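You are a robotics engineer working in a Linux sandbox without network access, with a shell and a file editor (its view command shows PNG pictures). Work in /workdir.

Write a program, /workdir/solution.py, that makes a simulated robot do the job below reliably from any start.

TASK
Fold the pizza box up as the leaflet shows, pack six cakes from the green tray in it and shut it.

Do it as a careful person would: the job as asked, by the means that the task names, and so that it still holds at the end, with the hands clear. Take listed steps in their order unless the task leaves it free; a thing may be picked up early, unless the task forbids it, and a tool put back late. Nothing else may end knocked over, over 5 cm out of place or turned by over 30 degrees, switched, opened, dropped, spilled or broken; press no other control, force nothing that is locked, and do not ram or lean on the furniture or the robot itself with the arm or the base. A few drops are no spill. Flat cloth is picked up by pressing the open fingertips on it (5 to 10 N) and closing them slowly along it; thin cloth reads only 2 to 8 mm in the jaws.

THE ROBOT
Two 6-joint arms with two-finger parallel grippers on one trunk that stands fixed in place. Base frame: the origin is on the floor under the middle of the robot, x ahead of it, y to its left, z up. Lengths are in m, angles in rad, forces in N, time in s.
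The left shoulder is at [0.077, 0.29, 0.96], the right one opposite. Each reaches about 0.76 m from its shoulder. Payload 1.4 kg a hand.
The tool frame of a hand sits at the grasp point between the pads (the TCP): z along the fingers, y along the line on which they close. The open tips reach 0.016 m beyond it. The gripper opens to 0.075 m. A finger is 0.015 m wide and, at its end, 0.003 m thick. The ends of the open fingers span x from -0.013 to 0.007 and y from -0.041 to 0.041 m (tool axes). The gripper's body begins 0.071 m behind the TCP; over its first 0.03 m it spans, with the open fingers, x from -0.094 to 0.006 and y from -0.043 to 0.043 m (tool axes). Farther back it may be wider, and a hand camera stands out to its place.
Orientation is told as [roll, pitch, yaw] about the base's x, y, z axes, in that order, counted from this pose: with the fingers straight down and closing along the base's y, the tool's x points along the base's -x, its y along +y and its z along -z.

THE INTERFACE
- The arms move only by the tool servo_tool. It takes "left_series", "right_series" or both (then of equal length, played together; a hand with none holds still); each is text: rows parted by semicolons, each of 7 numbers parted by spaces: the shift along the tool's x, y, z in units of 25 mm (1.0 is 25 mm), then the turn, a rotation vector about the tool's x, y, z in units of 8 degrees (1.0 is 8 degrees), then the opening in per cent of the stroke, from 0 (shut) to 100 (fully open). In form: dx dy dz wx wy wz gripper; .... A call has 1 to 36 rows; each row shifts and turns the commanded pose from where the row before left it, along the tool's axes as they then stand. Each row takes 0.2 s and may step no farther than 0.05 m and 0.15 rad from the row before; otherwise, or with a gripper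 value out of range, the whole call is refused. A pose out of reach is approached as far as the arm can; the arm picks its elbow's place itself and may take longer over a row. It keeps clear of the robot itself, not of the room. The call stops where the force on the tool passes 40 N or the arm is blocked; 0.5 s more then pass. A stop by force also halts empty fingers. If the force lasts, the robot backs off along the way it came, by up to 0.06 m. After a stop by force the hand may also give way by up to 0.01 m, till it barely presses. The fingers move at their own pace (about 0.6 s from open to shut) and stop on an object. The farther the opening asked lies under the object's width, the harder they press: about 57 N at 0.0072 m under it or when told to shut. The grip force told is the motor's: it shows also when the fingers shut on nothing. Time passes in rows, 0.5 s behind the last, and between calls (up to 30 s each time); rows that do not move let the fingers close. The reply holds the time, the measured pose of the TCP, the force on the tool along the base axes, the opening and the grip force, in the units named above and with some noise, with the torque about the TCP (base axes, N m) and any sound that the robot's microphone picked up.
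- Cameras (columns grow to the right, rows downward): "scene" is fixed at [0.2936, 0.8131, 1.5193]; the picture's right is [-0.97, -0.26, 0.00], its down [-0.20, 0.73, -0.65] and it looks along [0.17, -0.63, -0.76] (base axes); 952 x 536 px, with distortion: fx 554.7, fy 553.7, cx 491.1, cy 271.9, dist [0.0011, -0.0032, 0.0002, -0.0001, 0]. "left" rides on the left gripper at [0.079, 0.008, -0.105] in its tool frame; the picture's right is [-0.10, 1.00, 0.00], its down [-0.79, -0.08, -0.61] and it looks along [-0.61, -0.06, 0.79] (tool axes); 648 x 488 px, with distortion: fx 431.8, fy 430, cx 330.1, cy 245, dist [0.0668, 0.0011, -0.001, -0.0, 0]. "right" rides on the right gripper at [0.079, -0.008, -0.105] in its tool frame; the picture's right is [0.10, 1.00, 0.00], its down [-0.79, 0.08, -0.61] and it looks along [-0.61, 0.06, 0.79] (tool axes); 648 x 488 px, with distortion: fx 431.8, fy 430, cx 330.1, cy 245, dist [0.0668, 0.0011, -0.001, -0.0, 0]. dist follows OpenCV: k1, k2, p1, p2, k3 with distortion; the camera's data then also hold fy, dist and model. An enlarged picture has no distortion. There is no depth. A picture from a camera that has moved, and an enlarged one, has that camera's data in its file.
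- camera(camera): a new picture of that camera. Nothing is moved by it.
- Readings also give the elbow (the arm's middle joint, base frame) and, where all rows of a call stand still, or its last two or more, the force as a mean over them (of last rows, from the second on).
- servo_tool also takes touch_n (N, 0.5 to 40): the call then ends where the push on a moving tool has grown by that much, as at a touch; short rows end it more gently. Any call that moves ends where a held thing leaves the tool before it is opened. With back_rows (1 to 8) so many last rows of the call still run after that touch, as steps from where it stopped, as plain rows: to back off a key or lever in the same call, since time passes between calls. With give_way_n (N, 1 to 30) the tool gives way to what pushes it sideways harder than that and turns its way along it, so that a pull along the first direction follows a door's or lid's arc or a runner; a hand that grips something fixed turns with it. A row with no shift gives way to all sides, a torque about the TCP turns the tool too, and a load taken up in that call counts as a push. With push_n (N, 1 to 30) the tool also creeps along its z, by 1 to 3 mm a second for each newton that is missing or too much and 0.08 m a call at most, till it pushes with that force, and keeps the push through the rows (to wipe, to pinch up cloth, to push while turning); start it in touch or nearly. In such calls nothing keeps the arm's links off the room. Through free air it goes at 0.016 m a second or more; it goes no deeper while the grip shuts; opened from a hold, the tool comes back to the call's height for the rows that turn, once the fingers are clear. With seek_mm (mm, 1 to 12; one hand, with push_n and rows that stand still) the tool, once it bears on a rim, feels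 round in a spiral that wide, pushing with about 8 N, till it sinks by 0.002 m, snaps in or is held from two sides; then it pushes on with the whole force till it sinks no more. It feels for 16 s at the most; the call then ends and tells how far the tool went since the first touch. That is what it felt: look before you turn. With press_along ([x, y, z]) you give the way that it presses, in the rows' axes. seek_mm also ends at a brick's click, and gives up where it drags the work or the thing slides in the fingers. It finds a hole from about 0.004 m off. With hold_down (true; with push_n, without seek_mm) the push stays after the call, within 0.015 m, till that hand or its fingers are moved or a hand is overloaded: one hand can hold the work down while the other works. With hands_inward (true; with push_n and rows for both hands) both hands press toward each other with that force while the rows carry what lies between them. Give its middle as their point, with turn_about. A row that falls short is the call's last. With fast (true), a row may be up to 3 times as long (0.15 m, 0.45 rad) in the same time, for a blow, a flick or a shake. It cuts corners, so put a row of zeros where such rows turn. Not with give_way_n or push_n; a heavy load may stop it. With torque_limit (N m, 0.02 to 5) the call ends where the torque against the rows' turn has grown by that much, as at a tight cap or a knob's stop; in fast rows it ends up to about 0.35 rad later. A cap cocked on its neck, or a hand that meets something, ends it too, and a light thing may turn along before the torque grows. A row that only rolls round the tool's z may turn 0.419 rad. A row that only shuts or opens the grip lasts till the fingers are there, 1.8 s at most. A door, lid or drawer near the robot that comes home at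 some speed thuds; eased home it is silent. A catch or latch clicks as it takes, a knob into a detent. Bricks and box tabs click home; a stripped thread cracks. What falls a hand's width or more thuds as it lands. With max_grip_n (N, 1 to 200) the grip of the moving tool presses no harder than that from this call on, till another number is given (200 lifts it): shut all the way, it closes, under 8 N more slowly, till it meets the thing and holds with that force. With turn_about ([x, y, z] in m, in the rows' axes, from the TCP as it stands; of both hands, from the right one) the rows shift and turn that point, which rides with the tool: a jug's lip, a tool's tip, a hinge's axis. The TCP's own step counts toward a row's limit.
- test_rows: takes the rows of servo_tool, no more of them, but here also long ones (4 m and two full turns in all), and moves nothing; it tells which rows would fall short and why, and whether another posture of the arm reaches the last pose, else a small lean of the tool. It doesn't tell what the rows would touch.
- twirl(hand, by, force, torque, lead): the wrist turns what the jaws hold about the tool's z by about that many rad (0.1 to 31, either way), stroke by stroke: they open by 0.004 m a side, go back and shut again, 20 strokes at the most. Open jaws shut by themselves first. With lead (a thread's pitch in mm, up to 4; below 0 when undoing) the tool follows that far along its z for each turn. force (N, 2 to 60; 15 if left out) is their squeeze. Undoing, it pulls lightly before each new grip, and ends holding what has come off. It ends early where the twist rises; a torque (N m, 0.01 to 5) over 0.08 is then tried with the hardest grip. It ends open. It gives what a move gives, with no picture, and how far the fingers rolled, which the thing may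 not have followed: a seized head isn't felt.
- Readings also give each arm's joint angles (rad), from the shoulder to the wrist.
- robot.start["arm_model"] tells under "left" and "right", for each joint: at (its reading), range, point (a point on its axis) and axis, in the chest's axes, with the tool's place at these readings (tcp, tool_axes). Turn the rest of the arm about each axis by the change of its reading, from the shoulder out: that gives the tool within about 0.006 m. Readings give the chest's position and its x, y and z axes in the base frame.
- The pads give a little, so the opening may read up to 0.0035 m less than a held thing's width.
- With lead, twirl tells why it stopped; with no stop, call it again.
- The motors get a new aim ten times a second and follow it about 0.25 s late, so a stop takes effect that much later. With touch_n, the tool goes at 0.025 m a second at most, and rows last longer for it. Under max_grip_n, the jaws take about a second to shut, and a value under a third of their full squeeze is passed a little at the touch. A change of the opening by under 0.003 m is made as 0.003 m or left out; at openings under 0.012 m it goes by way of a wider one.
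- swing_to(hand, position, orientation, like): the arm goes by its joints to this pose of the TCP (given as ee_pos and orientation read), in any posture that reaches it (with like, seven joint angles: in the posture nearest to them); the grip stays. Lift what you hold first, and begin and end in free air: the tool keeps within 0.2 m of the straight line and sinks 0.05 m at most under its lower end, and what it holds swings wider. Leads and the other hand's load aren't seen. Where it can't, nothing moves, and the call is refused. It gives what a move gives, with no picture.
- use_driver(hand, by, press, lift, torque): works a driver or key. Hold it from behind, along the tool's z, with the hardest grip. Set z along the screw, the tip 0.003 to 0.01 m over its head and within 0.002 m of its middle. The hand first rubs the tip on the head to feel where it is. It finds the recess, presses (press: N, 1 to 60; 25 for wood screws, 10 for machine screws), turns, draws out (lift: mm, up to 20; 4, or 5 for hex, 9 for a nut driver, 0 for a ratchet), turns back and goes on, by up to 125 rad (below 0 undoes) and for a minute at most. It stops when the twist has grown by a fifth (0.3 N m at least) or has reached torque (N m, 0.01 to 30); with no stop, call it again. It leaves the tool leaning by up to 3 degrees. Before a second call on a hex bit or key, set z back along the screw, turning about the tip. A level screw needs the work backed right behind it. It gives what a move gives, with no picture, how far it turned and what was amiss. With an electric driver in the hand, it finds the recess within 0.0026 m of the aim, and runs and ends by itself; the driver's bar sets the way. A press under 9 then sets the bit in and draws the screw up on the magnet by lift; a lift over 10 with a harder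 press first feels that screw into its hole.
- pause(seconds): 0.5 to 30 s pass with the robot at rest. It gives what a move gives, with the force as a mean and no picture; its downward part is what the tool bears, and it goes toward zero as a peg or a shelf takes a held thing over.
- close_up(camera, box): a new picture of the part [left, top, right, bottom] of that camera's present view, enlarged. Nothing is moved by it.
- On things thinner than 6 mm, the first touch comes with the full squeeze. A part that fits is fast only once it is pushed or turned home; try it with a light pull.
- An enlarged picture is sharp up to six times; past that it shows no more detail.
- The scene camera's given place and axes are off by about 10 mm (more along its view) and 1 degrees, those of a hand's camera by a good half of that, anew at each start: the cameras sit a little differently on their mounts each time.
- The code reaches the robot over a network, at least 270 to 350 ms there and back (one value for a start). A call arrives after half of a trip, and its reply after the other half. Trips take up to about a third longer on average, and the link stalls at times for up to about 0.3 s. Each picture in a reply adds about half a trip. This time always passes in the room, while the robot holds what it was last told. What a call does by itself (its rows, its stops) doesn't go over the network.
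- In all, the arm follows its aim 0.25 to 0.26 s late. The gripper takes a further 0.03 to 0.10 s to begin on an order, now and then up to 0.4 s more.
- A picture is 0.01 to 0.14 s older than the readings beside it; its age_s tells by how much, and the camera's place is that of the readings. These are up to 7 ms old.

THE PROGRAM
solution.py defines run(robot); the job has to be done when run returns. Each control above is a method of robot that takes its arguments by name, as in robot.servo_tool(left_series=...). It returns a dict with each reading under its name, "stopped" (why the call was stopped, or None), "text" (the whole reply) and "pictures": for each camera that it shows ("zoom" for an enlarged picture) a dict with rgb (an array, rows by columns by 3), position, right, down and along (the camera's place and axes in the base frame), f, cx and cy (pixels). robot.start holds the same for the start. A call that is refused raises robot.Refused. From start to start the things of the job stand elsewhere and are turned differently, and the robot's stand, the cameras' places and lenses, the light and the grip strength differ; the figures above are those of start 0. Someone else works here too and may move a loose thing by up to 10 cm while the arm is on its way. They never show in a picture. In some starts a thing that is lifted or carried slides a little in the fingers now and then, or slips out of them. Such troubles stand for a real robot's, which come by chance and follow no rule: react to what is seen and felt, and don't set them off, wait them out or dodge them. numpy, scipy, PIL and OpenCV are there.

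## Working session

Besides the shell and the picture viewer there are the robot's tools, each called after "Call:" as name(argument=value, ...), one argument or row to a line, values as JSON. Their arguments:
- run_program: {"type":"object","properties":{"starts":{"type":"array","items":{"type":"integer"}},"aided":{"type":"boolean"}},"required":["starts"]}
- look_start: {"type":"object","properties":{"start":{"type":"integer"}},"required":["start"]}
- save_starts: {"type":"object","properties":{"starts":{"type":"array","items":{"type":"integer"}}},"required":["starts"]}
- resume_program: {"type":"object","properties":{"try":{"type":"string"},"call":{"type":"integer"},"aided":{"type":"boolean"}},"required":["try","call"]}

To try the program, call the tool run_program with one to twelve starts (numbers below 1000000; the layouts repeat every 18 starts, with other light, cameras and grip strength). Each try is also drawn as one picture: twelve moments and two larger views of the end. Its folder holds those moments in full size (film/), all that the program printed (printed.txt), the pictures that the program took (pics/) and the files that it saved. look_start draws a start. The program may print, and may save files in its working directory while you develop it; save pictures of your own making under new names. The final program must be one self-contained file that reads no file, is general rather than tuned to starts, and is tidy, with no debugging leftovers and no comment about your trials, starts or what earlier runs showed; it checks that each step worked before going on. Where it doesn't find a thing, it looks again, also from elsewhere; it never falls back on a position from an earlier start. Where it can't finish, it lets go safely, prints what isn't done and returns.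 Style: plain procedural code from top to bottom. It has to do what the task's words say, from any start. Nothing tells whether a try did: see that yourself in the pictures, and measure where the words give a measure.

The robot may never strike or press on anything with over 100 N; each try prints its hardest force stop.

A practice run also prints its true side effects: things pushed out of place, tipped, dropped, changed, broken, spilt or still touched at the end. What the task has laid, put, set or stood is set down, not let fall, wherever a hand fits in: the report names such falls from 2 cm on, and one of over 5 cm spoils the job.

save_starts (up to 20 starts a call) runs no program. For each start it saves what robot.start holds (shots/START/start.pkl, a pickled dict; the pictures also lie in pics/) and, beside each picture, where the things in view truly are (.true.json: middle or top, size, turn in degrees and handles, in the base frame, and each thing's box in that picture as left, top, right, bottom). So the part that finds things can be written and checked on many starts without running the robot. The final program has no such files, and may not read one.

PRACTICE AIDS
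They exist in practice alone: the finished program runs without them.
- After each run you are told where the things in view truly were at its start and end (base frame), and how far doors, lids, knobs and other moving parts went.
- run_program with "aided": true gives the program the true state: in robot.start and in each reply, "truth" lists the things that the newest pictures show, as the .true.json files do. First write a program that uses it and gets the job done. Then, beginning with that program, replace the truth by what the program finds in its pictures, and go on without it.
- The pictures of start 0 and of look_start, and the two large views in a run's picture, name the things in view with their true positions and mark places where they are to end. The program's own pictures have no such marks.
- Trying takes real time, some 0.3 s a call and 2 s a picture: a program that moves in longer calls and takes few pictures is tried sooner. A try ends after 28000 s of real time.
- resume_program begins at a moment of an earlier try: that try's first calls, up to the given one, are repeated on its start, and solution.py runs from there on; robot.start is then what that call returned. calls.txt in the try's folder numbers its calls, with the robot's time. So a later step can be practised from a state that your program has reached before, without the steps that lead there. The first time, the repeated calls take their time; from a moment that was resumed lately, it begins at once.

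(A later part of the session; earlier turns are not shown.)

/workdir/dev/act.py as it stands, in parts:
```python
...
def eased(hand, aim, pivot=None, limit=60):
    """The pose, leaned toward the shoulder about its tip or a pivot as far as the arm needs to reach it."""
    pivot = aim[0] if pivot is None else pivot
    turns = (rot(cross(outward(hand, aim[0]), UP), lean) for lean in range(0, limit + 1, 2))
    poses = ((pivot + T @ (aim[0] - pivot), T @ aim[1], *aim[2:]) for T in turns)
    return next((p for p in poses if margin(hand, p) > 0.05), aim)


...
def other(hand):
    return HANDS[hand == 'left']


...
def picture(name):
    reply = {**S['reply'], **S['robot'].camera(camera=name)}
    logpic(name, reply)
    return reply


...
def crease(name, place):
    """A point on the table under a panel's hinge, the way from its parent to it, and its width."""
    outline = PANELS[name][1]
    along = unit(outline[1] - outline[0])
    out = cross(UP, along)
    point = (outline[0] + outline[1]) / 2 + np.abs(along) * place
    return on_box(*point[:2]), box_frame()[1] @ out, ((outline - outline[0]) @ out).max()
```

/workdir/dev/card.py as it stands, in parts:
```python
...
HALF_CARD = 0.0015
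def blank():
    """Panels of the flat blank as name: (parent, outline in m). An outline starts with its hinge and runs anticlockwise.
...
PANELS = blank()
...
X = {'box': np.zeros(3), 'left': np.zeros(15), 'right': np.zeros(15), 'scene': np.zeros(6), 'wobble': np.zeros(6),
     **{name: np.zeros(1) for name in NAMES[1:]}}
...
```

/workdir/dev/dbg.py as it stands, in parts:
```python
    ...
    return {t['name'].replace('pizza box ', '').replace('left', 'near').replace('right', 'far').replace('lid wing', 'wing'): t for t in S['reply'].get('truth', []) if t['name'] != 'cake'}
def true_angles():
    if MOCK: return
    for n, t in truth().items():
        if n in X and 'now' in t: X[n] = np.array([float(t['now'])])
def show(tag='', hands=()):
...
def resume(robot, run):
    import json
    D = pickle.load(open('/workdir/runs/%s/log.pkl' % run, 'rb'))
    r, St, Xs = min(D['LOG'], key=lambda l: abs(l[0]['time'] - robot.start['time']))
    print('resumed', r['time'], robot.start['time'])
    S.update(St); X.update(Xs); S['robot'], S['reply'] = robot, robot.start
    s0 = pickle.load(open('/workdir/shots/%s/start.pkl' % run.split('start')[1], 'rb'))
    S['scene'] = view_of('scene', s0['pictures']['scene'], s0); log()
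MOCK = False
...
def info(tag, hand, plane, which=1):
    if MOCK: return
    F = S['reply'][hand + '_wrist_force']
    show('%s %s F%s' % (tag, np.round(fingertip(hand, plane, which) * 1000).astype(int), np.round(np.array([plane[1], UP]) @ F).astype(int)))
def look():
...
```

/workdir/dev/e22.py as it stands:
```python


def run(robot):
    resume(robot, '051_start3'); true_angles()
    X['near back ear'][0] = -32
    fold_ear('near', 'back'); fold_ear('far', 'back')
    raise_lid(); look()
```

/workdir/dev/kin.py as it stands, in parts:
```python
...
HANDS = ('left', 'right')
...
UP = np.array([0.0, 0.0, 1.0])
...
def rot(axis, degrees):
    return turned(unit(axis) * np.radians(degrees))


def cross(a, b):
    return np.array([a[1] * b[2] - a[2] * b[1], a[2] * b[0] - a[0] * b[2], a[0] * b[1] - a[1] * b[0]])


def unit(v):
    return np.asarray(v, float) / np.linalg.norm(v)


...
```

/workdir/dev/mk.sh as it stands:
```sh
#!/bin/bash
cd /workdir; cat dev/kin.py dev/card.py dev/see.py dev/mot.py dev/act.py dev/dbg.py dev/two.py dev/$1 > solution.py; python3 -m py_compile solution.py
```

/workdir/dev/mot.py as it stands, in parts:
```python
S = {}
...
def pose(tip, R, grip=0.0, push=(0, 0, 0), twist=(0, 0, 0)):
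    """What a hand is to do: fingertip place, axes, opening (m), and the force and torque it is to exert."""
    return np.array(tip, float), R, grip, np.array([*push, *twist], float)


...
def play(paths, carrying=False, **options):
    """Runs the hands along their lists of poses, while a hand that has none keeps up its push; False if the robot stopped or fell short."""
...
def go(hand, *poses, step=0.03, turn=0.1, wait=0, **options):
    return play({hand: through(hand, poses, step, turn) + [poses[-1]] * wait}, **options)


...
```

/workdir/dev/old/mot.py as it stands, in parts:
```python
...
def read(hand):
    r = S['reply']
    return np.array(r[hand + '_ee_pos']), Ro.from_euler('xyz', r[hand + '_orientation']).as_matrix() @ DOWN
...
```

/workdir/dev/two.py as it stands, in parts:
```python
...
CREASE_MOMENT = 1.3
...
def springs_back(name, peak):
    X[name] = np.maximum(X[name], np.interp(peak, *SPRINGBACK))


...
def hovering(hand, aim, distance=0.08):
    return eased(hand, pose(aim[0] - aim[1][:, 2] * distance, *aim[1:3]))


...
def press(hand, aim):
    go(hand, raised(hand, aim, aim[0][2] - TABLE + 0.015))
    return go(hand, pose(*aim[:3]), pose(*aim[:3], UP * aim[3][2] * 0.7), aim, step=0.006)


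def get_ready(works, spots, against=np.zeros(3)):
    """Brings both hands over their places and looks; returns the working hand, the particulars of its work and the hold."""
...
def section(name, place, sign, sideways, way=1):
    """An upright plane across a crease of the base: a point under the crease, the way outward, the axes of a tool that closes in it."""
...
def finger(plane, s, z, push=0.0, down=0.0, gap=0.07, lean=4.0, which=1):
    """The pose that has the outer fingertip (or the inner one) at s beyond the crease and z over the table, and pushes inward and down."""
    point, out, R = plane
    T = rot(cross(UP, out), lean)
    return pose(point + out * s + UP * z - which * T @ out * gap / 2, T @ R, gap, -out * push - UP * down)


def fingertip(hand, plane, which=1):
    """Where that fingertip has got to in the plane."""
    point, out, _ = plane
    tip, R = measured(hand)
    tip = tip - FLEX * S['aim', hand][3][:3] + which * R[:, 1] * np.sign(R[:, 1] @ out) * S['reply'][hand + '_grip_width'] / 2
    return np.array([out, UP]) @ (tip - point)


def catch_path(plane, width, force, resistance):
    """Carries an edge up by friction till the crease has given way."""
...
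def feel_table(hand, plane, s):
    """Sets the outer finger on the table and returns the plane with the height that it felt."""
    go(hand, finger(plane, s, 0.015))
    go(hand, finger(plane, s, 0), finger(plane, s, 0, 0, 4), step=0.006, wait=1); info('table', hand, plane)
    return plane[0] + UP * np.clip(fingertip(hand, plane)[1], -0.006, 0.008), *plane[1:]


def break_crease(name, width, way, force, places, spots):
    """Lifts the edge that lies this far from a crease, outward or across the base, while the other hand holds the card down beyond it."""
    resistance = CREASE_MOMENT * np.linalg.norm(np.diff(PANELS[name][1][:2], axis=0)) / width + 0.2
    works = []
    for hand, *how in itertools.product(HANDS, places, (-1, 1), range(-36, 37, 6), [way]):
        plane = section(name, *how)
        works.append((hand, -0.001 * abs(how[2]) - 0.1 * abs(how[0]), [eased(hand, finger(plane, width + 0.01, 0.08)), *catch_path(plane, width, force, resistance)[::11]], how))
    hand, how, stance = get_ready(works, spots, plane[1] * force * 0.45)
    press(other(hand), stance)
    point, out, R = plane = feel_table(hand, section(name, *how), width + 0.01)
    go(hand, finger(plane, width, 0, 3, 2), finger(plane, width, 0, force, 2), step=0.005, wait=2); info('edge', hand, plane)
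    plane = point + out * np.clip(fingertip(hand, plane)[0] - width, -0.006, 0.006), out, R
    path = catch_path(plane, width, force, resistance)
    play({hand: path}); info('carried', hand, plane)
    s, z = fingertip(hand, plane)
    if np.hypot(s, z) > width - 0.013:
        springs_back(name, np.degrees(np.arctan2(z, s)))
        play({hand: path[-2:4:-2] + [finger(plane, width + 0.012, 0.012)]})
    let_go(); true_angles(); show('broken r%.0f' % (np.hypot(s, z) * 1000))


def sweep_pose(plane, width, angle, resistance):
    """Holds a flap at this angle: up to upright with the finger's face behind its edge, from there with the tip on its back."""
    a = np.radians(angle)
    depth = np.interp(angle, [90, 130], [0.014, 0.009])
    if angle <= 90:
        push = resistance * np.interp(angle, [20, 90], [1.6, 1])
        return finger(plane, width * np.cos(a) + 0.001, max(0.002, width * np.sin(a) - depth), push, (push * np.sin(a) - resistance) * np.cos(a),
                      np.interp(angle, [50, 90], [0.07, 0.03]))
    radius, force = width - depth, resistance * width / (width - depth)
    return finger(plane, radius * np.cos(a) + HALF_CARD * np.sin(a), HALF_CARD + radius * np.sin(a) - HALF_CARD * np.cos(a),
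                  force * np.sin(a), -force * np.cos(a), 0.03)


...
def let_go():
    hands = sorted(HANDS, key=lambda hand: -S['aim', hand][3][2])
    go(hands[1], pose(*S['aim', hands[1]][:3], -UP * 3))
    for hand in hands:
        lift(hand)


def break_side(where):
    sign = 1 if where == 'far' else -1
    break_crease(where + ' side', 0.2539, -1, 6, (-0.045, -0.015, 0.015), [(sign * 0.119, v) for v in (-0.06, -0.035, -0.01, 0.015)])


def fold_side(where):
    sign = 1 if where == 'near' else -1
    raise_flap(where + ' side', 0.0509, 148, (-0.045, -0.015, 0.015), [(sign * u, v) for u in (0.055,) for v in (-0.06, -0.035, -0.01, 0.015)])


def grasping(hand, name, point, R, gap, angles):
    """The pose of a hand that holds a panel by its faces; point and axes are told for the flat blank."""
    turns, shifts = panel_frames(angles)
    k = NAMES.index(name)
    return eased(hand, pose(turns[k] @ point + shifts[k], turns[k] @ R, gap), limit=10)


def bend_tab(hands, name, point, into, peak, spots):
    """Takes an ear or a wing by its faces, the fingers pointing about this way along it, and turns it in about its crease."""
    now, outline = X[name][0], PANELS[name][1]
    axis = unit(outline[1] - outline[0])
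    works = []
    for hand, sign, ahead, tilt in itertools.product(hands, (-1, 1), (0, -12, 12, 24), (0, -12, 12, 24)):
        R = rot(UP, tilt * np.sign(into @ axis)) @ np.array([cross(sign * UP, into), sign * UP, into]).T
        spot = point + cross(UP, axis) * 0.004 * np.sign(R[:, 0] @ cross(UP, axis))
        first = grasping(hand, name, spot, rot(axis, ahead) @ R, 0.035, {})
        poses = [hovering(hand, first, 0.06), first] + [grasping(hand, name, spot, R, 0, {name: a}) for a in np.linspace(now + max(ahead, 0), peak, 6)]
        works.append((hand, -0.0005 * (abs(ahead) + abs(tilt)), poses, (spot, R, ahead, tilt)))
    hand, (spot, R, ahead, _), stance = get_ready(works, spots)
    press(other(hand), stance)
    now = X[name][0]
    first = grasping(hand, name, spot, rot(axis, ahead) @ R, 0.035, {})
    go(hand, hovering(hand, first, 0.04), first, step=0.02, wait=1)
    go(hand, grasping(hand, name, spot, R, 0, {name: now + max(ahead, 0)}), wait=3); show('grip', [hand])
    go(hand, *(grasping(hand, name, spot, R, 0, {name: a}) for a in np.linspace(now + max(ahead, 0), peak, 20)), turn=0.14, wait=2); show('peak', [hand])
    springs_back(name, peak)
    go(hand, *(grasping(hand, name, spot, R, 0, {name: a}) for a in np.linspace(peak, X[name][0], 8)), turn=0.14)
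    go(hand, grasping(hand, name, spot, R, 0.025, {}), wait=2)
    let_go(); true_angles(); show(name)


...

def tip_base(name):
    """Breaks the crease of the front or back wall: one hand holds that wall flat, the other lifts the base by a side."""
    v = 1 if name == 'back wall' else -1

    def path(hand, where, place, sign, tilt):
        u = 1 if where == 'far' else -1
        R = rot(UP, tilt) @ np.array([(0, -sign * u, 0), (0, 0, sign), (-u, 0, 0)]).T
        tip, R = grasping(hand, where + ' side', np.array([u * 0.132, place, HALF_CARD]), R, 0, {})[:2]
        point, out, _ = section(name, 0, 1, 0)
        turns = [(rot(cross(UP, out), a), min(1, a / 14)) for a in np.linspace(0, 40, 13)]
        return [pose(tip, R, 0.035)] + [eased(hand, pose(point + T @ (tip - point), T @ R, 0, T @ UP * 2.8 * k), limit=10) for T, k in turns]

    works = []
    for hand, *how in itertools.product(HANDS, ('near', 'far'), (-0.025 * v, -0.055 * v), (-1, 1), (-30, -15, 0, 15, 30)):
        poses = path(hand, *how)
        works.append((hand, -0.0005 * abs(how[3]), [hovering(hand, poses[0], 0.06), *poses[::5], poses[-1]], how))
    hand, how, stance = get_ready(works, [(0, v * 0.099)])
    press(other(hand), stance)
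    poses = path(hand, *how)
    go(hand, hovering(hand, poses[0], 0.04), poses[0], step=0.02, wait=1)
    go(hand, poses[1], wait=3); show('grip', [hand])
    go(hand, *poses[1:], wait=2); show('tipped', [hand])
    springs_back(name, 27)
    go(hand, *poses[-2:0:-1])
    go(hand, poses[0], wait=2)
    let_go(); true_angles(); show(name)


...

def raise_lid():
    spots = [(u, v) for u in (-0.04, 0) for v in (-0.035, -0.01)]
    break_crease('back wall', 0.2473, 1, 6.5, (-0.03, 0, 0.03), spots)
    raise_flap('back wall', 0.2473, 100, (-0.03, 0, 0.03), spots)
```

```bash
cd /workdir && python3 - <<'E'
s=open('dev/two.py').read()
a=s.index('def break_crease('); b=s.index('def sweep_pose(')
s=s[:a]+'''def catch_edge(name, width, way, force, spots, onward=lambda plane: []):
    """Lifts the edge that lies this far from a crease, outward or across the base, while the other hand holds the card down beyond it."""
    resistance = CREASE_MOMENT * np.linalg.norm(np.diff(PANELS[name][1][:2], axis=0)) / width + 0.2
    works = []
    for hand, *how in itertools.product(HANDS, (-0.045, -0.015, 0.015), (-1, 1), range(-36, 37, 6), [way]):
        plane = section(name, *how)
        poses = [eased(hand, finger(plane, width + 0.01, 0.08)), *catch_path(plane, width, force, resistance)[::11], *onward(plane)[::6]]
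        works.append((hand, -0.001 * abs(how[2]) - 0.1 * abs(how[0]), poses, how))
    hand, how, stance = get_ready(works, spots, plane[1] * force * 0.45)
    press(other(hand), stance)
    point, out, R = plane = feel_table(hand, section(name, *how), width + 0.01)
    go(hand, finger(plane, width, 0, 3, 2), finger(plane, width, 0, force, 2), step=0.005, wait=2); info('edge', hand, plane)
    plane = point + out * np.clip(fingertip(hand, plane)[0] - width, -0.006, 0.006), out, R
    path = catch_path(plane, width, force, resistance)
    play({hand: path}); info('carried', hand, plane)
    return hand, plane, path


def break_side(where):
    """Breaks a side's crease: one hand holds that side flat, the other lifts the opposite edge of the blank."""
    name, width, sign = where + ' side', 0.2539, 1 if where == 'far' else -1
    hand, plane, path = catch_edge(name, width, -1, 6, [(sign * 0.119, v) for v in (-0.06, -0.035, -0.01, 0.015)])
    s, z = fingertip(hand, plane)
    if np.hypot(s, z) > width - 0.013:
        springs_back(name, np.degrees(np.arctan2(z, s)))
        play({hand: path[-2:4:-2] + [finger(plane, width + 0.012, 0.012)]})
    let_go(); true_angles(); show('broken r%.0f' % (np.hypot(s, z) * 1000))


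'''+s[b:]
a=s.index('def break_side(where):\n    sign'); b=s.index('def fold_side(')
s=s[:a]+s[b:]
a=s.index('def bend_tab('); b=s.index('def tip_base(')
s=s[:a]+'''def bend_tab(name, point, directions, peak, spots, gap=0.035):
    """The left hand takes a panel by its faces, with the fingers in one of these directions, and turns it in about its crease."""
    hand, outline = 'left', PANELS[name][1]
    axis, point = unit(outline[1] - outline[0]), np.array([*point, HALF_CARD])

    def path(R, ahead):
        first = grasping(hand, name, point + R[:, 0] * 0.004, rot(axis, ahead) @ R, gap, {})
        return [hovering(hand, first, 0.06), first] + [grasping(hand, name, point + R[:, 0] * 0.004, R, 0, {name: a}) for a in np.linspace(X[name][0] + max(ahead, 0), peak, 21)]

    works = []
    for (rank, into), sign, ahead in itertools.product(enumerate(directions), (-1, 1), (0, -12, 12, 24)):
        R = np.array([cross(sign * UP, into), sign * UP, into]).T
        poses = path(R, ahead)
        works.append((hand, -0.0005 * abs(ahead) - 0.004 * rank, poses[:2] + poses[2::4], (R, ahead, rank, sign)))
    hand, (R, ahead, *_), stance = get_ready(works, spots)
    press(other(hand), stance)
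    poses = path(R, ahead)
    go(hand, hovering(hand, poses[1], 0.04), poses[1], step=0.02, wait=1)
    go(hand, poses[2], wait=3); show('grip', [hand])
    go(hand, *poses[3:], turn=0.14, wait=2); show('peak', [hand])
    springs_back(name, peak)
    poses = [grasping(hand, name, point + R[:, 0] * 0.004, R, 0, {name: a}) for a in np.linspace(peak, X[name][0], 8)]
    go(hand, *poses, turn=0.14)
    go(hand, pose(*poses[-1][:2], 0.025), wait=2)
    go(hand, hovering(hand, S['aim', hand], 0.035))
    let_go(); true_angles(); show(name)


WALL_TOP = [(u, -0.077, 0.055) for u in (-0.06, -0.03, 0, 0.03, 0.06)]


def fold_ear(where, end):
    u, v = (1 if where == 'far' else -1), (1 if end == 'back' else -1)
    spots = [(-u * 0.07, -0.17), (-u * 0.03, -0.17)] if end == 'front' else WALL_TOP
    bend_tab('%s %s ear' % (where, end), (u * 0.127, v * 0.116), [rot(UP, -u * v * tilt) @ [-u, 0, 0] for tilt in (0, 12, -12, 24)], 148, spots)


def fold_wing(where):
    u = 1 if where == 'far' else -1
    for peak, tilts in [(105, (15, 0, 30, -15)), (156, (55, 65, 45, 35))]:
        bend_tab(where + ' wing', (u * 0.122, 0.25), [rot(UP, -u * tilt) @ [0, -1, 0] for tilt in tilts], peak, WALL_TOP, 0.045)


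def fold_lid_flap():
    bend_tab('lid flap', (0, 0.305), [rot(UP, tilt) @ [0, -1, 0] for tilt in (0, 20, -20, 40, -40)], 105, WALL_TOP, 0.045)


'''+s[b:]
a=s.index('def raise_lid(')
s=s[:a]+'''def lid_sweep(plane):
    """Carries the lid on from where friction has brought it, with the finger ever deeper behind its edge."""
    path = []
    for angle in np.linspace(37, 112, 19):
        a, depth = np.radians(angle), np.interp(angle, [33, 65], [0, 0.032])
        path.append(finger(plane, 0.241 * np.cos(a) + depth * max(-np.cos(a), 0), 0.241 * np.sin(a) - depth, np.interp(angle, [33, 60, 90], [5, 2.5, 1.5]), 0, 0.06))
    return path


def raise_lid():
    hand, plane, _ = catch_edge('back wall', 0.2473, 1, 6.5, WALL_TOP, lid_sweep)
    path = lid_sweep(plane)
    for i in range(0, 19, 5):
        go(hand, *path[i:i + 5]); info('lid', hand, plane)
    go(hand, *(pose(*p[:3]) for p in path[:2:-1])); info('back', hand, plane)
    X['back wall'][0], X['lid'][0] = 35, 20
    let_go(); true_angles(); show('lid up')
'''
open('dev/two.py','w').write(s)
open('dev/e22.py','w').write('''

def run(robot):
    resume(robot, '052_start3'); true_angles(); S['plans'] = True
    raise_lid(); fold_wing('near'); fold_wing('far'); fold_lid_flap(); look()
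''')
E
awk '$2>580 && $2<596' runs/052_start3/calls.txt; sh dev/mk.sh e22.py; python3 dev/mock.py 3 234 | grep -v '^[-\[]' | tail -40
```

```text
234 581.0 s servo_tool
235 582.7 s servo_tool
236 584.3 s servo_tool
237 585.8 s servo_tool
238 589.8 s servo_tool
239 591.9 s servo_tool
240 592.2 s camera
241 592.8 s camera
242 593.4 s close_up
243 595.0 s servo_tool
resumed 581.0 581.0
plan left [-0.045, -1.0, 0.0, 1.0] m0.25 | hold [-60 -77] lean40 m0.27 apart90 card17 F-15
plan left [0.0, 0.0, -1.0] m0.24 | hold [-60 -77] lean15 m0.39 apart174 card18 F-15
CARD left 2 0 4
CARD left -2 4 22
CARD left 3 7 8
CARD left -1 0 3
plan left [24.0, 3.0, 1.0] m0.07 | hold [-60 -77] lean15 m0.39 apart122 card18 F-15
CARD left 1 20 22
CARD left 1 0 13
plan left [24.0, 1.0, 1.0] m-0.10 | hold [-60 -77] lean15 m0.39 apart214 card18 F-15
REACH left -0.12 4 9 [ 0.63  1.01  0.76  1.67 -0.54 -2.16]
CARD left -12 7 9
REACH left -0.1 0 4 [ 0.57  0.91  1.06  1.44 -0.56 -2.22]
CARD left -4 0 4
REACH left -0.03 0 22 [ 0.57  0.91  1.05  1.45 -0.56 -2.15]
CARD left -4 1 22
CARD left 1 0 9
CARD left 4 0 3
plan left [12.0, 3.0, 1.0] m0.10 | hold [-60 -77] lean15 m0.39 apart158 card18 F-15
CARD left -10 20 22
CARD left -10 0 15
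plan left [12.0, 1.0, -1.0] m0.27 | hold [-60 -77] lean15 m0.38 apart84 card21 F-15
mock: time 781 calls 81 pics 0
```

```bash
cd /workdir && sed -i 's/(-1, 1), (0, -12, 12, 24)):\n        R = np.array/X/' dev/two.py && python3 - <<'E'
s=open('dev/two.py').read()
s=s.replace("itertools.product(enumerate(directions), (-1, 1), (0, -12, 12, 24))","itertools.product(enumerate(directions), (-1, 1), (0, -12, 12, 24, 36, 48))")
s=s.replace("[(105, (15, 0, 30, -15)),","[(105, (15, 0, 30)),")
open('dev/two.py','w').write(s)
E
sh dev/mk.sh e22.py; python3 dev/mock.py 3 237 | grep -v '^[-\[C]' | tail -40
```

```text
resumed 585.8 585.8
plan left [-0.045, -1.0, 0.0, 1.0] m0.25 | hold [-60 -77] lean40 m0.27 apart90 card17 F-15
plan left [0.0, 0.0, -1.0] m0.24 | hold [-60 -77] lean15 m0.39 apart174 card18 F-15
plan left [24.0, 3.0, 1.0] m0.07 | hold [-60 -77] lean15 m0.39 apart122 card18 F-15
plan left [48.0, 0.0, 1.0] m0.05 | hold [-60 -77] lean15 m0.39 apart208 card18 F-15
plan left [48.0, 0.0, 1.0] m0.38 | hold [-60 -77] lean15 m0.39 apart112 card18 F-15
plan left [12.0, 1.0, -1.0] m0.27 | hold [-60 -77] lean15 m0.38 apart84 card21 F-15
mock: time 784 calls 81 pics 0
```

Call:
resume_program(
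  try="052_start3",
  call=237,
  aided=true,
)

```text
start 3: the program crashed; ended at 716 s after 60 calls; force stops 0; side effects: cake box roll is still touched; cake box right dust is still touched; cake box flap is still touched; picture: runs/053_start3/film.png
truly, at the start (base frame, m): pizza box middle [0.435, 0.186, 0.741], turned 6.0 degrees; cake middle [0.452, -0.251, 0.758], turned -1.0 degrees; pizza box inside top [0.435, 0.188, 0.743], turned 6.0 degrees; cake middle [0.454, -0.173, 0.758], turned -1.0 degrees; cake middle [0.376, -0.093, 0.758], turned -1.0 degrees; cake middle [0.374, -0.171, 0.758], turned -1.0 degrees; cake middle [0.372, -0.249, 0.758], turned -1.0 degrees; cake middle [0.456, -0.095, 0.758], turned -1.0 degrees; green tray middle [0.414, -0.172, 0.747], turned -1.0 degrees; pizza box left front ear middle [0.32, 0.066, 0.741], turned to -0.0 degrees (shut 90.0, open 0.0); pizza box left side middle [0.308, 0.173, 0.741], turned to 0.0 degrees (shut 90.0, open 0.0); pizza box front wall middle [0.446, 0.08, 0.741], turned to -0.0 degrees (shut 90.0, open 0.0); pizza box wall top middle [0.449, 0.051, 0.741], turned to -0.0 degrees (shut 90.0, open 0.0); pizza box left back ear middle [0.297, 0.279, 0.741], turned to 0.0 degrees (shut 90.0, open 0.0); pizza box inner wall middle [0.452, 0.023, 0.741], turned to -0.0 degrees (shut 90.0, open 0.0); pizza box back wall middle [0.424, 0.293, 0.741], turned to -0.0 degrees (shut 90.0, open 0.0)
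truly, at the end (base frame, m): pizza box middle [0.417, 0.245, 0.742], turned 11.0 degrees; cake middle [0.452, -0.251, 0.758], turned -1.0 degrees; pizza box inside top [0.417, 0.247, 0.743], turned 11.0 degrees; cake middle [0.454, -0.173, 0.758], turned -1.0 degrees; cake middle [0.456, -0.095, 0.758], turned -1.0 degrees; pizza box left front ear middle [0.36, 0.155, 0.767], turned to 89.6 degrees (shut 90.0, open 0.0); pizza box right lid wing middle [0.493, 0.471, 0.769], turned to 3.0 degrees (shut 90.0, open 0.0); pizza box wall top middle [0.432, 0.168, 0.793], turned to 86.4 degrees (shut 90.0, open 0.0); pizza box front wall middle [0.432, 0.165, 0.767], turned to 89.5 degrees (shut 90.0, open 0.0); pizza box inner wall middle [0.431, 0.172, 0.768], turned to 92.8 degrees (shut 90.0, open 0.0); pizza box left side middle [0.317, 0.226, 0.767], turned to 89.1 degrees (shut 90.0, open 0.0); pizza box lid flap middle [0.361, 0.537, 0.799], turned to -2.1 degrees (shut 90.0, open 0.0); pizza box lid middle [0.379, 0.447, 0.767], turned to 20.1 degrees (shut 90.0, open 0.0); pizza box right front ear middle [0.503, 0.182, 0.767], turned to 89.6 degrees (shut 90.0, open 0.0); pizza box left back ear middle [0.329, 0.314, 0.768], turned to 78.8 degrees (shut 90.0, open 0.0); pizza box right back ear middle [0.474, 0.342, 0.768], turned to 77.3 degrees (shut 90.0, open 0.0)
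truly, parts that move: pizza box left front ear turns from 90 (shut) to 0 (open) degrees: -0 at the start, -0 to 90.1 on the way, 89.6 at the end; pizza box left side turns from 90 (shut) to 0 (open) degrees: 0 at the start, 0 to 90.2 on the way, 89.1 at the end; pizza box front wall turns from 90 (shut) to 0 (open) degrees: -0 at the start, -0 to 90.5 on the way, 89.5 at the end; pizza box wall top turns from 90 (shut) to 0 (open) degrees: -0 at the start, -0 to 86.4 on the way, 86.4 at the end; pizza box left back ear turns from 90 (shut) to 0 (open) degrees: 0 at the start, 0 to 78.9 on the way, 78.8 at the end; pizza box inner wall turns from 90 (shut) to 0 (open) degrees: -0 at the start, -0 to 92.9 on the way, 92.8 at the end; pizza box back wall turns from 90 (shut) to 0 (open) degrees: -0 at the start, -1 to -0 on the way, -0.1 at the end; pizza box right side turns from 90 (shut) to 0 (open) degrees: 89 at the start, 88.9 to 89.5 on the way, 89.1 at the end
-15
look [-4.4 -5.3 -0.4] [0.28 0.32] t=643 
grip t=654  | [-125  175  127] d[ 1 -1 -8] r[0 0 0] F[ 0  1 -1] g0
peak t=660  | [-88 152 141] d[ 2  0 -6] r[ 1 -1 -1] F[0 0 0] g0
near wing t=670 
plan left [36.0, 3.0, -1.0] m-0.20 | hold [-60 -77] lean15 m0.39 apart220 card18 F-15
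look [-4.8 -7.7 -0.2] [0.54 0.36] t=676 
grip t=685 box 419,243,9/0 L=32 | [-116  227   67] d[ 4  0 -3] r[1 0 0] F[ 0  1 -1] g26
  >> left hand out of reach, approached as far as the arm can: row 21 (row 21: joint 4 at its end (1 is at the shoulder); short by 0.003 m and 0.14 rad)
peak t=690 NW=139 LF=-4 L=24 | [-71 232  65] d[0 0 0] r[0 0 0] F[-1  1  1] g6
  >> left hand out of reach, approached as far as the arm can: row 1 (row 1: joint 4 at its end (1 is at the shoulder); short by 0.003 m and 0.122 rad)
near wing t=700 box 418,245,10/0 NW=76 LF=-0
plan left [48.0, 2.0, 1.0] m-0.49 | hold [-60 -77] lean15 m0.40 apart208 card18 F-15
look [-2.8 -5.8 -0.4] [1.   0.36] t=707 
  >> left hand out of reach, approached as far as the arm can: row 4 (row 4: joint 4 at its end (1 is at the shoulder); short by 0.014 m and 0.087 rad)
  >> left hand out of reach, approached as far as the arm can: row 1 (row 1: joint 4 at its end (1 is at the shoulder); short by 0.009 m and 0.087 rad)
Traceback (most recent call last):
  File "solution.py", line 1108, in run
    raise_lid(); fold_wing('near'); fold_wing('far'); fold_lid_flap(); look()
                                    ~~~~~~~~~^^^^^^^
  File "solution.py", line 984, in fold_wing
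    bend_tab(where + ' wing', (u * 0.122, 0.25), [rot(UP, -u * tilt) @ [0, -1, 0] for tilt in tilts], peak, WALL_TOP, 0.045)
    ~~~~~~~~^^^^^^^^^^^^^^^^^^^^^^^^^^^^^^^^^^^^^^^^^^^^^^^^^^^^^^^^^^^^^^^^^^^^^^^^^^^^^^^^^^^^^^^^^^^^^^^^^^^^^^^^^^^^^^^^
  File "solution.py", line 962, in bend_tab
    go(hand, poses[2], wait=3); show('grip', [hand])
    ~~^^^^^^^^^^^^^^^^^^^^^^^^
  File "solution.py", line 456, in go
    return play({hand: through(hand, poses, step, turn) + [poses[-1]] * wait}, **options)
  File "solution.py", line 440, in play
    log()
    ~~~^^
  File "solution.py", line 640, in log
    if S['short'] > 3: raise SystemError('too many short rows')
                       ^^^^^^^^^^^^^^^^^^^^^^^^^^^^^^^^^^^^^^^^
SystemError: too many short rows
```

```bash
cd /workdir && head -22 runs/053_start3/printed.txt
```

```text
resumed 585.8 585.8
plan left [-0.045, -1.0, 0.0, 1.0] m0.25 | hold [-60 -77] lean40 m0.27 apart90 card17 F-15
look [-2.5 -6.4 -0.5] [0.73 0.5 ] t=599 box 418,243,10/0 NFE=90 WT=86 FW=89 IW=93 NS=89 FFE=90 NBE=79
table [258   1] F[-1  6] t=608 
edge [245   0] F[8 5] t=610 
carried [204 132] F[4 1] t=616 LF=3 L=26
lid [140 175] F[3 1] t=618 L=60
lid [ 55 197] F[0 0] t=620 FS=89 L=28
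lid [-29 199] F[0 0] t=622 FBE=78
lid [-88 183] F[3 0] t=623 
back [157 163] F[-1  0] t=627 LF=1
lid up t=632 
plan left [0.0, 0.0, -1.0] m0.32 | hold [-60 -77] lean15 m0.39 apart144 card18 F-15
look [-4.4 -5.3 -0.4] [0.28 0.32] t=643 
grip t=654  | [-125  175  127] d[ 1 -1 -8] r[0 0 0] F[ 0  1 -1] g0
peak t=660  | [-88 152 141] d[ 2  0 -6] r[ 1 -1 -1] F[0 0 0] g0
near wing t=670 
plan left [36.0, 3.0, -1.0] m-0.20 | hold [-60 -77] lean15 m0.39 apart220 card18 F-15
look [-4.8 -7.7 -0.2] [0.54 0.36] t=676 
grip t=685 box 419,243,9/0 L=32 | [-116  227   67] d[ 4  0 -3] r[1 0 0] F[ 0  1 -1] g26
  >> left hand out of reach, approached as far as the arm can: row 21 (row 21: joint 4 at its end (1 is at the shoulder); short by 0.003 m and 0.14 rad)
peak t=690 NW=139 LF=-4 L=24 | [-71 232  65] d[0 0 0] r[0 0 0] F[-1  1  1] g6
```

View /workdir/runs/053_start3/film.png

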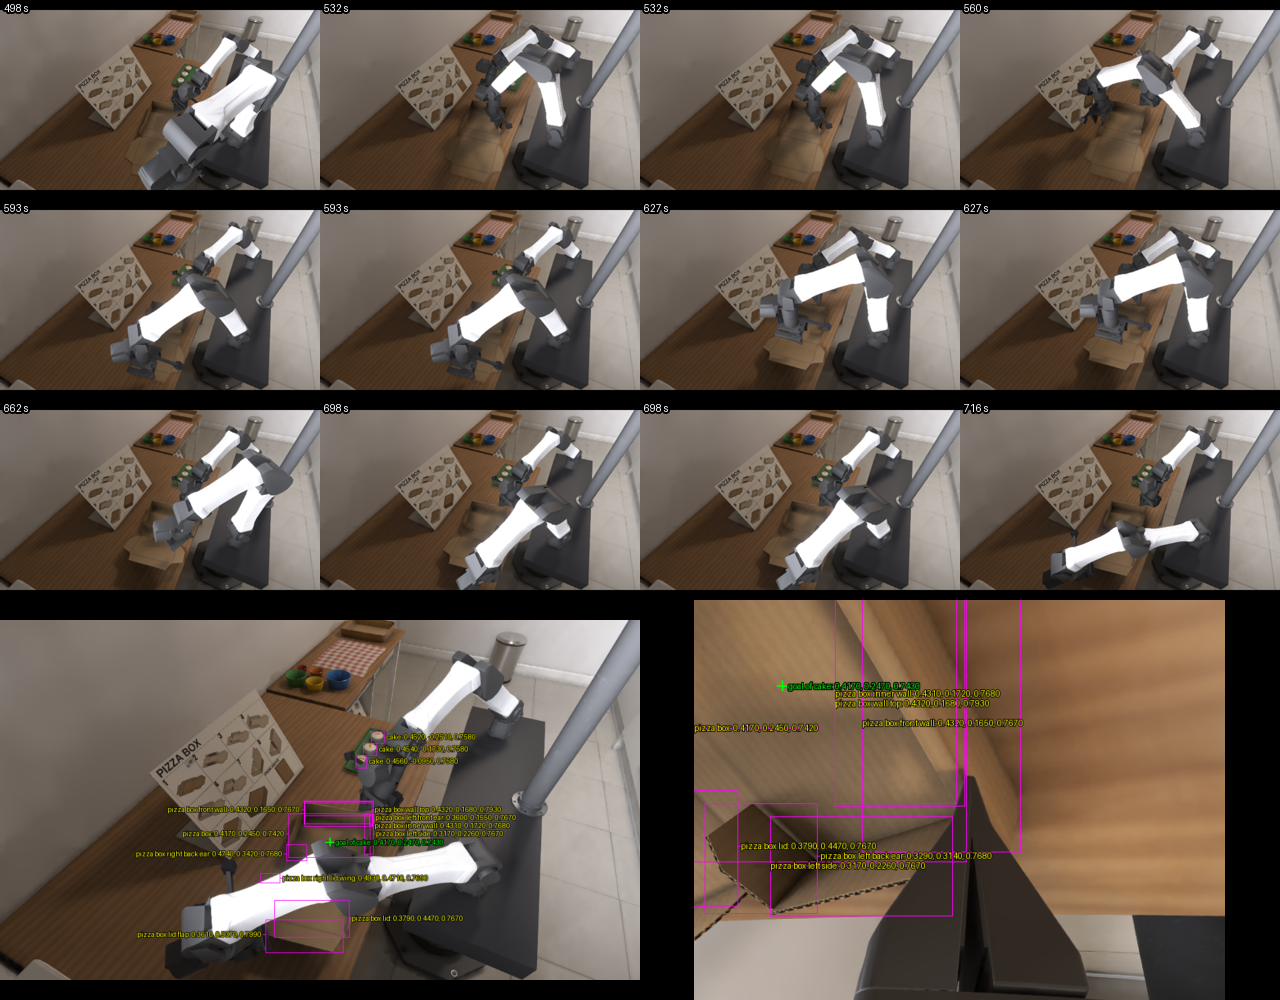

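```bash
cd /workdir && python3 - <<'E'
s=open('dev/two.py').read()
a=s.index('def lid_sweep(')
s=s[:a]+'''def lid_sweep(plane):
    """Carries lid and back wall on from where friction has brought them, with the finger as a ramp under the lid's edge."""
    path = []
    for angle in [*range(34, 50, 2), *range(50, 126, 5)]:
        depth, lean, push, gap, radius = (np.interp(angle, [33, 40, 50, 90, 125], values) for values in (
            (0, 0.02, 0.035, 0.035, 0.035), (4, 22, 32, 32, 20), (4, 2.5, 1.5, 1.2, 1.2), (0.07, 0.07, 0.07, 0.05, 0.05), (0.243, 0.243, 0.243, 0.243, 0.235)))
        a, b = np.radians(angle), np.radians(max(angle, 90 - lean))
        path.append(finger(plane, radius * np.cos(a) - depth * np.cos(b), radius * np.sin(a) - depth * np.sin(b), push, 0, gap, lean))
    return path


def raise_lid():
    hand, plane, _ = catch_edge('back wall', 0.2473, 1, 6.5, WALL_TOP, lid_sweep)
    path = lid_sweep(plane)
    for i in range(0, len(path), 4):
        go(hand, *path[i:i + 4]); picture(hand); info('lid', hand, plane)
    go(hand, *(pose(*p[:3]) for p in path[:7:-1])); info('back', hand, plane)
    go(hand, hovering(hand, S['aim', hand], 0.05))
    X['back wall'][0], X['lid'][0] = 45, 18
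    let_go(); true_angles(); show('lid up')
'''
open('dev/two.py','w').write(s)
s=open('dev/dbg.py').read()
s=s.replace('''def true_angles():
    if MOCK: return
''','''def true_angles():
    if MOCK: return
''')
open('dev/dbg.py','w').write(s)
E
sh dev/mk.sh e22.py; python3 dev/mock.py 3 237 | grep -v '^[-\[]' | grep -v CARD | tail -40
```

```text
resumed 585.8 585.8
plan left [-0.045, -1.0, -6.0, 1.0] m0.25 | hold [-60 -77] lean15 m0.38 apart91 card21 F-15
CLOSE -3 at 3/4 ['left', 'right'] ['<module>', 'run', 'raise_lid', 'go']
CLOSE 1 at 0/16 ['left', 'right'] ['<module>', 'run', 'raise_lid', 'go']
plan left [0.0, 0.0, -1.0] m0.30 | hold [-60 -77] lean15 m0.39 apart142 card18 F-15
plan left [12.0, 3.0, 1.0] m0.07 | hold [-60 -77] lean15 m0.39 apart91 card18 F-15
plan left [48.0, 0.0, -1.0] m0.05 | hold [-60 -77] lean15 m0.39 apart183 card18 F-15
plan left [48.0, 0.0, 1.0] m0.29 | hold [-60 -77] lean15 m0.39 apart86 card18 F-15
plan left [0.0, 3.0, -1.0] m0.26 | hold [-60 -77] lean31 m0.39 apart83 card21 F-15
mock: time 792 calls 85 pics 6
```

```bash
cd /workdir && sed -i 's/\*onward(plane)\[::6\]\]/*onward(plane)[::-6]]/; s/go(hand, \*path\[i:i + 4\]); picture(hand); info/go(hand, *path[i:i + 4]); picture("scene"); info/' dev/two.py && sh dev/mk.sh e22.py; python3 dev/mock.py 3 237 | grep -v '^[-\[]' | grep -v CARD | tail -40
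```

```text
resumed 585.8 585.8
plan left [-0.015, -1.0, -6.0, 1.0] m0.22 | hold [-30 -77] lean40 m0.29 apart68 card17 F-13
plan left [0.0, 0.0, -1.0] m0.30 | hold [-60 -77] lean15 m0.39 apart142 card18 F-15
plan left [12.0, 3.0, 1.0] m0.07 | hold [-60 -77] lean15 m0.39 apart91 card18 F-15
plan left [48.0, 0.0, -1.0] m0.05 | hold [-60 -77] lean15 m0.39 apart183 card18 F-15
plan left [48.0, 0.0, 1.0] m0.29 | hold [-60 -77] lean15 m0.39 apart86 card18 F-15
plan left [0.0, 3.0, -1.0] m0.26 | hold [-60 -77] lean31 m0.39 apart83 card21 F-15
mock: time 793 calls 85 pics 6
```

Call:
resume_program(
  try="052_start3",
  call=237,
  aided=true,
)

```text
start 3: the program crashed; ended at 743 s after 70 calls; force stops 0; side effects: cake box roll is still touched; cake box right dust is still touched; cake box flap is still touched; picture: runs/054_start3/film.png
truly, at the start (base frame, m): pizza box middle [0.435, 0.186, 0.741], turned 6.0 degrees; cake middle [0.452, -0.251, 0.758], turned -1.0 degrees; pizza box inside top [0.435, 0.188, 0.743], turned 6.0 degrees; cake middle [0.454, -0.173, 0.758], turned -1.0 degrees; cake middle [0.376, -0.093, 0.758], turned -1.0 degrees; cake middle [0.374, -0.171, 0.758], turned -1.0 degrees; cake middle [0.372, -0.249, 0.758], turned -1.0 degrees; cake middle [0.456, -0.095, 0.758], turned -1.0 degrees; green tray middle [0.414, -0.172, 0.747], turned -1.0 degrees; pizza box left front ear middle [0.32, 0.066, 0.741], turned to -0.0 degrees (shut 90.0, open 0.0); pizza box left side middle [0.308, 0.173, 0.741], turned to 0.0 degrees (shut 90.0, open 0.0); pizza box front wall middle [0.446, 0.08, 0.741], turned to -0.0 degrees (shut 90.0, open 0.0); pizza box wall top middle [0.449, 0.051, 0.741], turned to -0.0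 degrees (shut 90.0, open 0.0); pizza box left back ear middle [0.297, 0.279, 0.741], turned to 0.0 degrees (shut 90.0, open 0.0); pizza box inner wall middle [0.452, 0.023, 0.741], turned to -0.0 degrees (shut 90.0, open 0.0); pizza box back wall middle [0.424, 0.293, 0.741], turned to -0.0 degrees (shut 90.0, open 0.0)
truly, at the end (base frame, m): pizza box middle [0.419, 0.243, 0.741], turned 10.0 degrees; cake middle [0.452, -0.251, 0.758], turned -1.0 degrees; pizza box inside top [0.419, 0.245, 0.743], turned 10.0 degrees; cake middle [0.454, -0.173, 0.758], turned -1.0 degrees; cake middle [0.456, -0.095, 0.758], turned -1.0 degrees; pizza box left front ear middle [0.361, 0.154, 0.767], turned to 90.0 degrees (shut 90.0, open 0.0); pizza box wall top middle [0.432, 0.167, 0.793], turned to 86.9 degrees (shut 90.0, open 0.0); pizza box right lid wing middle [0.501, 0.463, 0.779], turned to 0.8 degrees (shut 90.0, open 0.0); pizza box front wall middle [0.433, 0.163, 0.767], turned to 90.5 degrees (shut 90.0, open 0.0); pizza box inner wall middle [0.432, 0.17, 0.768], turned to 92.2 degrees (shut 90.0, open 0.0); pizza box left side middle [0.319, 0.227, 0.767], turned to 89.1 degrees (shut 90.0, open 0.0); pizza box lid flap middle [0.372, 0.526, 0.823], turned to -0.5 degrees (shut 90.0, open 0.0); pizza box right front ear middle [0.504, 0.178, 0.767], turned to 90.1 degrees (shut 90.0, open 0.0); pizza box lid middle [0.386, 0.441, 0.777], turned to 28.0 degrees (shut 90.0, open 0.0); pizza box left back ear middle [0.333, 0.314, 0.767], turned to 78.8 degrees (shut 90.0, open 0.0); pizza box right side middle [0.52, 0.26, 0.767], turned to 89.1 degrees (shut 90.0, open 0.0)
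truly, parts that move: pizza box left front ear turns from 90 (shut) to 0 (open) degrees: -0 at the start, -0 to 90.1 on the way, 90 at the end; pizza box left side turns from 90 (shut) to 0 (open) degrees: 0 at the start, 0 to 89.2 on the way, 89.1 at the end; pizza box front wall turns from 90 (shut) to 0 (open) degrees: -0 at the start, -0 to 90.5 on the way, 90.5 at the end; pizza box wall top turns from 90 (shut) to 0 (open) degrees: -0 at the start, -0 to 86.9 on the way, 86.9 at the end; pizza box left back ear turns from 90 (shut) to 0 (open) degrees: 0 at the start, 0 to 78.9 on the way, 78.8 at the end; pizza box inner wall turns from 90 (shut) to 0 (open) degrees: -0 at the start, -0 to 92.9 on the way, 92.2 at the end; pizza box back wall turns from 90 (shut) to 0 (open) degrees: -0 at the start, -0.1 to -0 on the way, -0 at the end; pizza box right back ear turns from 90 (shut) to 0 (open) degrees: 77.6 at the start, 77.5 to 77.6 on the way, 77.5 at the end
0.39 apart142 card18 F-15
look [-4.1 -4.9  0.1] [0.29 0.34] t=654 
grip t=665  | [-123  168  134] d[ 3 -2 -7] r[0 0 0] F[0 0 1] g0
peak t=671  | [-88 147 148] d[ 2  1 -6] r[ 1 -1 -1] F[-1  0 -1] g0
near wing t=681 
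plan left [0.0, 3.0, -1.0] m-0.33 | hold [-60 -77] lean15 m0.39 apart228 card18 F-15
look [-3.7 -7.4 -0.8] [0.04 0.32] t=699 
grip t=711  | [-120  229   62] d[ 5 -2  1] r[ 0 -1  0] F[0 2 0] g3
  >> left hand out of reach, approached as far as the arm can: row 21 (row 21: joint 4 at its end (1 is at the shoulder); short by 0.004 m and 0.14 rad)
peak t=716 box 420,243,9/0 NW=141 LF=-10 L=29 | [-76 228  70] d[0 0 0] r[0 0 0] F[-3  0  0] g4
  >> left hand out of reach, approached as far as the arm can: row 1 (row 1: joint 4 at its end (1 is at the shoulder); short by 0.003 m and 0.105 rad)
near wing t=727 NW=78 LF=-1
plan left [48.0, 2.0, 1.0] m-0.46 | hold [-60 -77] lean15 m0.40 apart205 card18 F-15
look [-4.7 -3.1 -0.8] [1.   0.46] t=734 
  >> left hand out of reach, approached as far as the arm can: row 3 (row 3: joint 4 at its end (1 is at the shoulder); short by 0.017 m and 0.105 rad)
  >> left hand out of reach, approached as far as the arm can: row 1 (row 1: joint 4 at its end (1 is at the shoulder); short by 0.007 m and 0.052 rad)
Traceback (most recent call last):
  File "solution.py", line 1111, in run
    raise_lid(); fold_wing('near'); fold_wing('far'); fold_lid_flap(); look()
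                                    ~~~~~~~~~^^^^^^^
  File "solution.py", line 984, in fold_wing
    bend_tab(where + ' wing', (u * 0.122, 0.25), [rot(UP, -u * tilt) @ [0, -1, 0] for tilt in tilts], peak, WALL_TOP, 0.045)
    ~~~~~~~~^^^^^^^^^^^^^^^^^^^^^^^^^^^^^^^^^^^^^^^^^^^^^^^^^^^^^^^^^^^^^^^^^^^^^^^^^^^^^^^^^^^^^^^^^^^^^^^^^^^^^^^^^^^^^^^^
  File "solution.py", line 962, in bend_tab
    go(hand, poses[2], wait=3); show('grip', [hand])
    ~~^^^^^^^^^^^^^^^^^^^^^^^^
  File "solution.py", line 456, in go
    return play({hand: through(hand, poses, step, turn) + [poses[-1]] * wait}, **options)
  File "solution.py", line 440, in play
    log()
    ~~~^^
  File "solution.py", line 640, in log
    if S['short'] > 3: raise SystemError('too many short rows')
                       ^^^^^^^^^^^^^^^^^^^^^^^^^^^^^^^^^^^^^^^^
SystemError: too many short rows
```

```bash
cd /workdir && head -16 runs/054_start3/printed.txt; ls runs/054_start3/pics | grep scene.png; python3 -c "
import cv2,glob,numpy as np
f=sorted(glob.glob('runs/054_start3/pics/*scene.png'))[-6:]
ims=[cv2.resize(cv2.imread(x)[150:536,300:720],None,fx=1.2,fy=1.2) for x in f]
cv2.imwrite('/tmp/a.png',np.vstack([np.hstack(ims[:3]),np.hstack(ims[3:])]))"
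```

```text
resumed 585.8 585.8
plan left [-0.015, -1.0, -6.0, 1.0] m0.22 | hold [-30 -77] lean40 m0.29 apart68 card17 F-13
look [-3.1 -6.5 -0.7] [0.82 0.55] t=600 box 418,243,10/0 WT=86 FW=89 IW=93 NFE=90 FFE=90 NS=89 FS=89 NBE=79 FBE=78
table [258   1] F[0 9] t=609 
edge [245   0] F[7 4] t=611 
carried [204 132] F[4 1] t=617 LF=3 L=26
lid [191 140] F[3 2] t=619 L=37
lid [170 152] F[5 4] t=621 L=51
lid [ 89 191] F[3 5] t=623 L=78
lid [ 11 205] F[0 1] t=625 L=31
lid [-59 195] F[0 0] t=628 
lid [-120  155] F[-1  1] t=630 
back [138 154] F[-2  1] t=635 LF=1
lid up t=641 
plan left [0.0, 0.0, -1.0] m0.30 | hold [-60 -77] lean15 m0.39 apart142 card18 F-15
look [-4.1 -4.9  0.1] [0.29 0.34] t=654 
301_scene.png
303_scene.png
305_scene.png
307_scene.png
309_scene.png
311_scene.png
```

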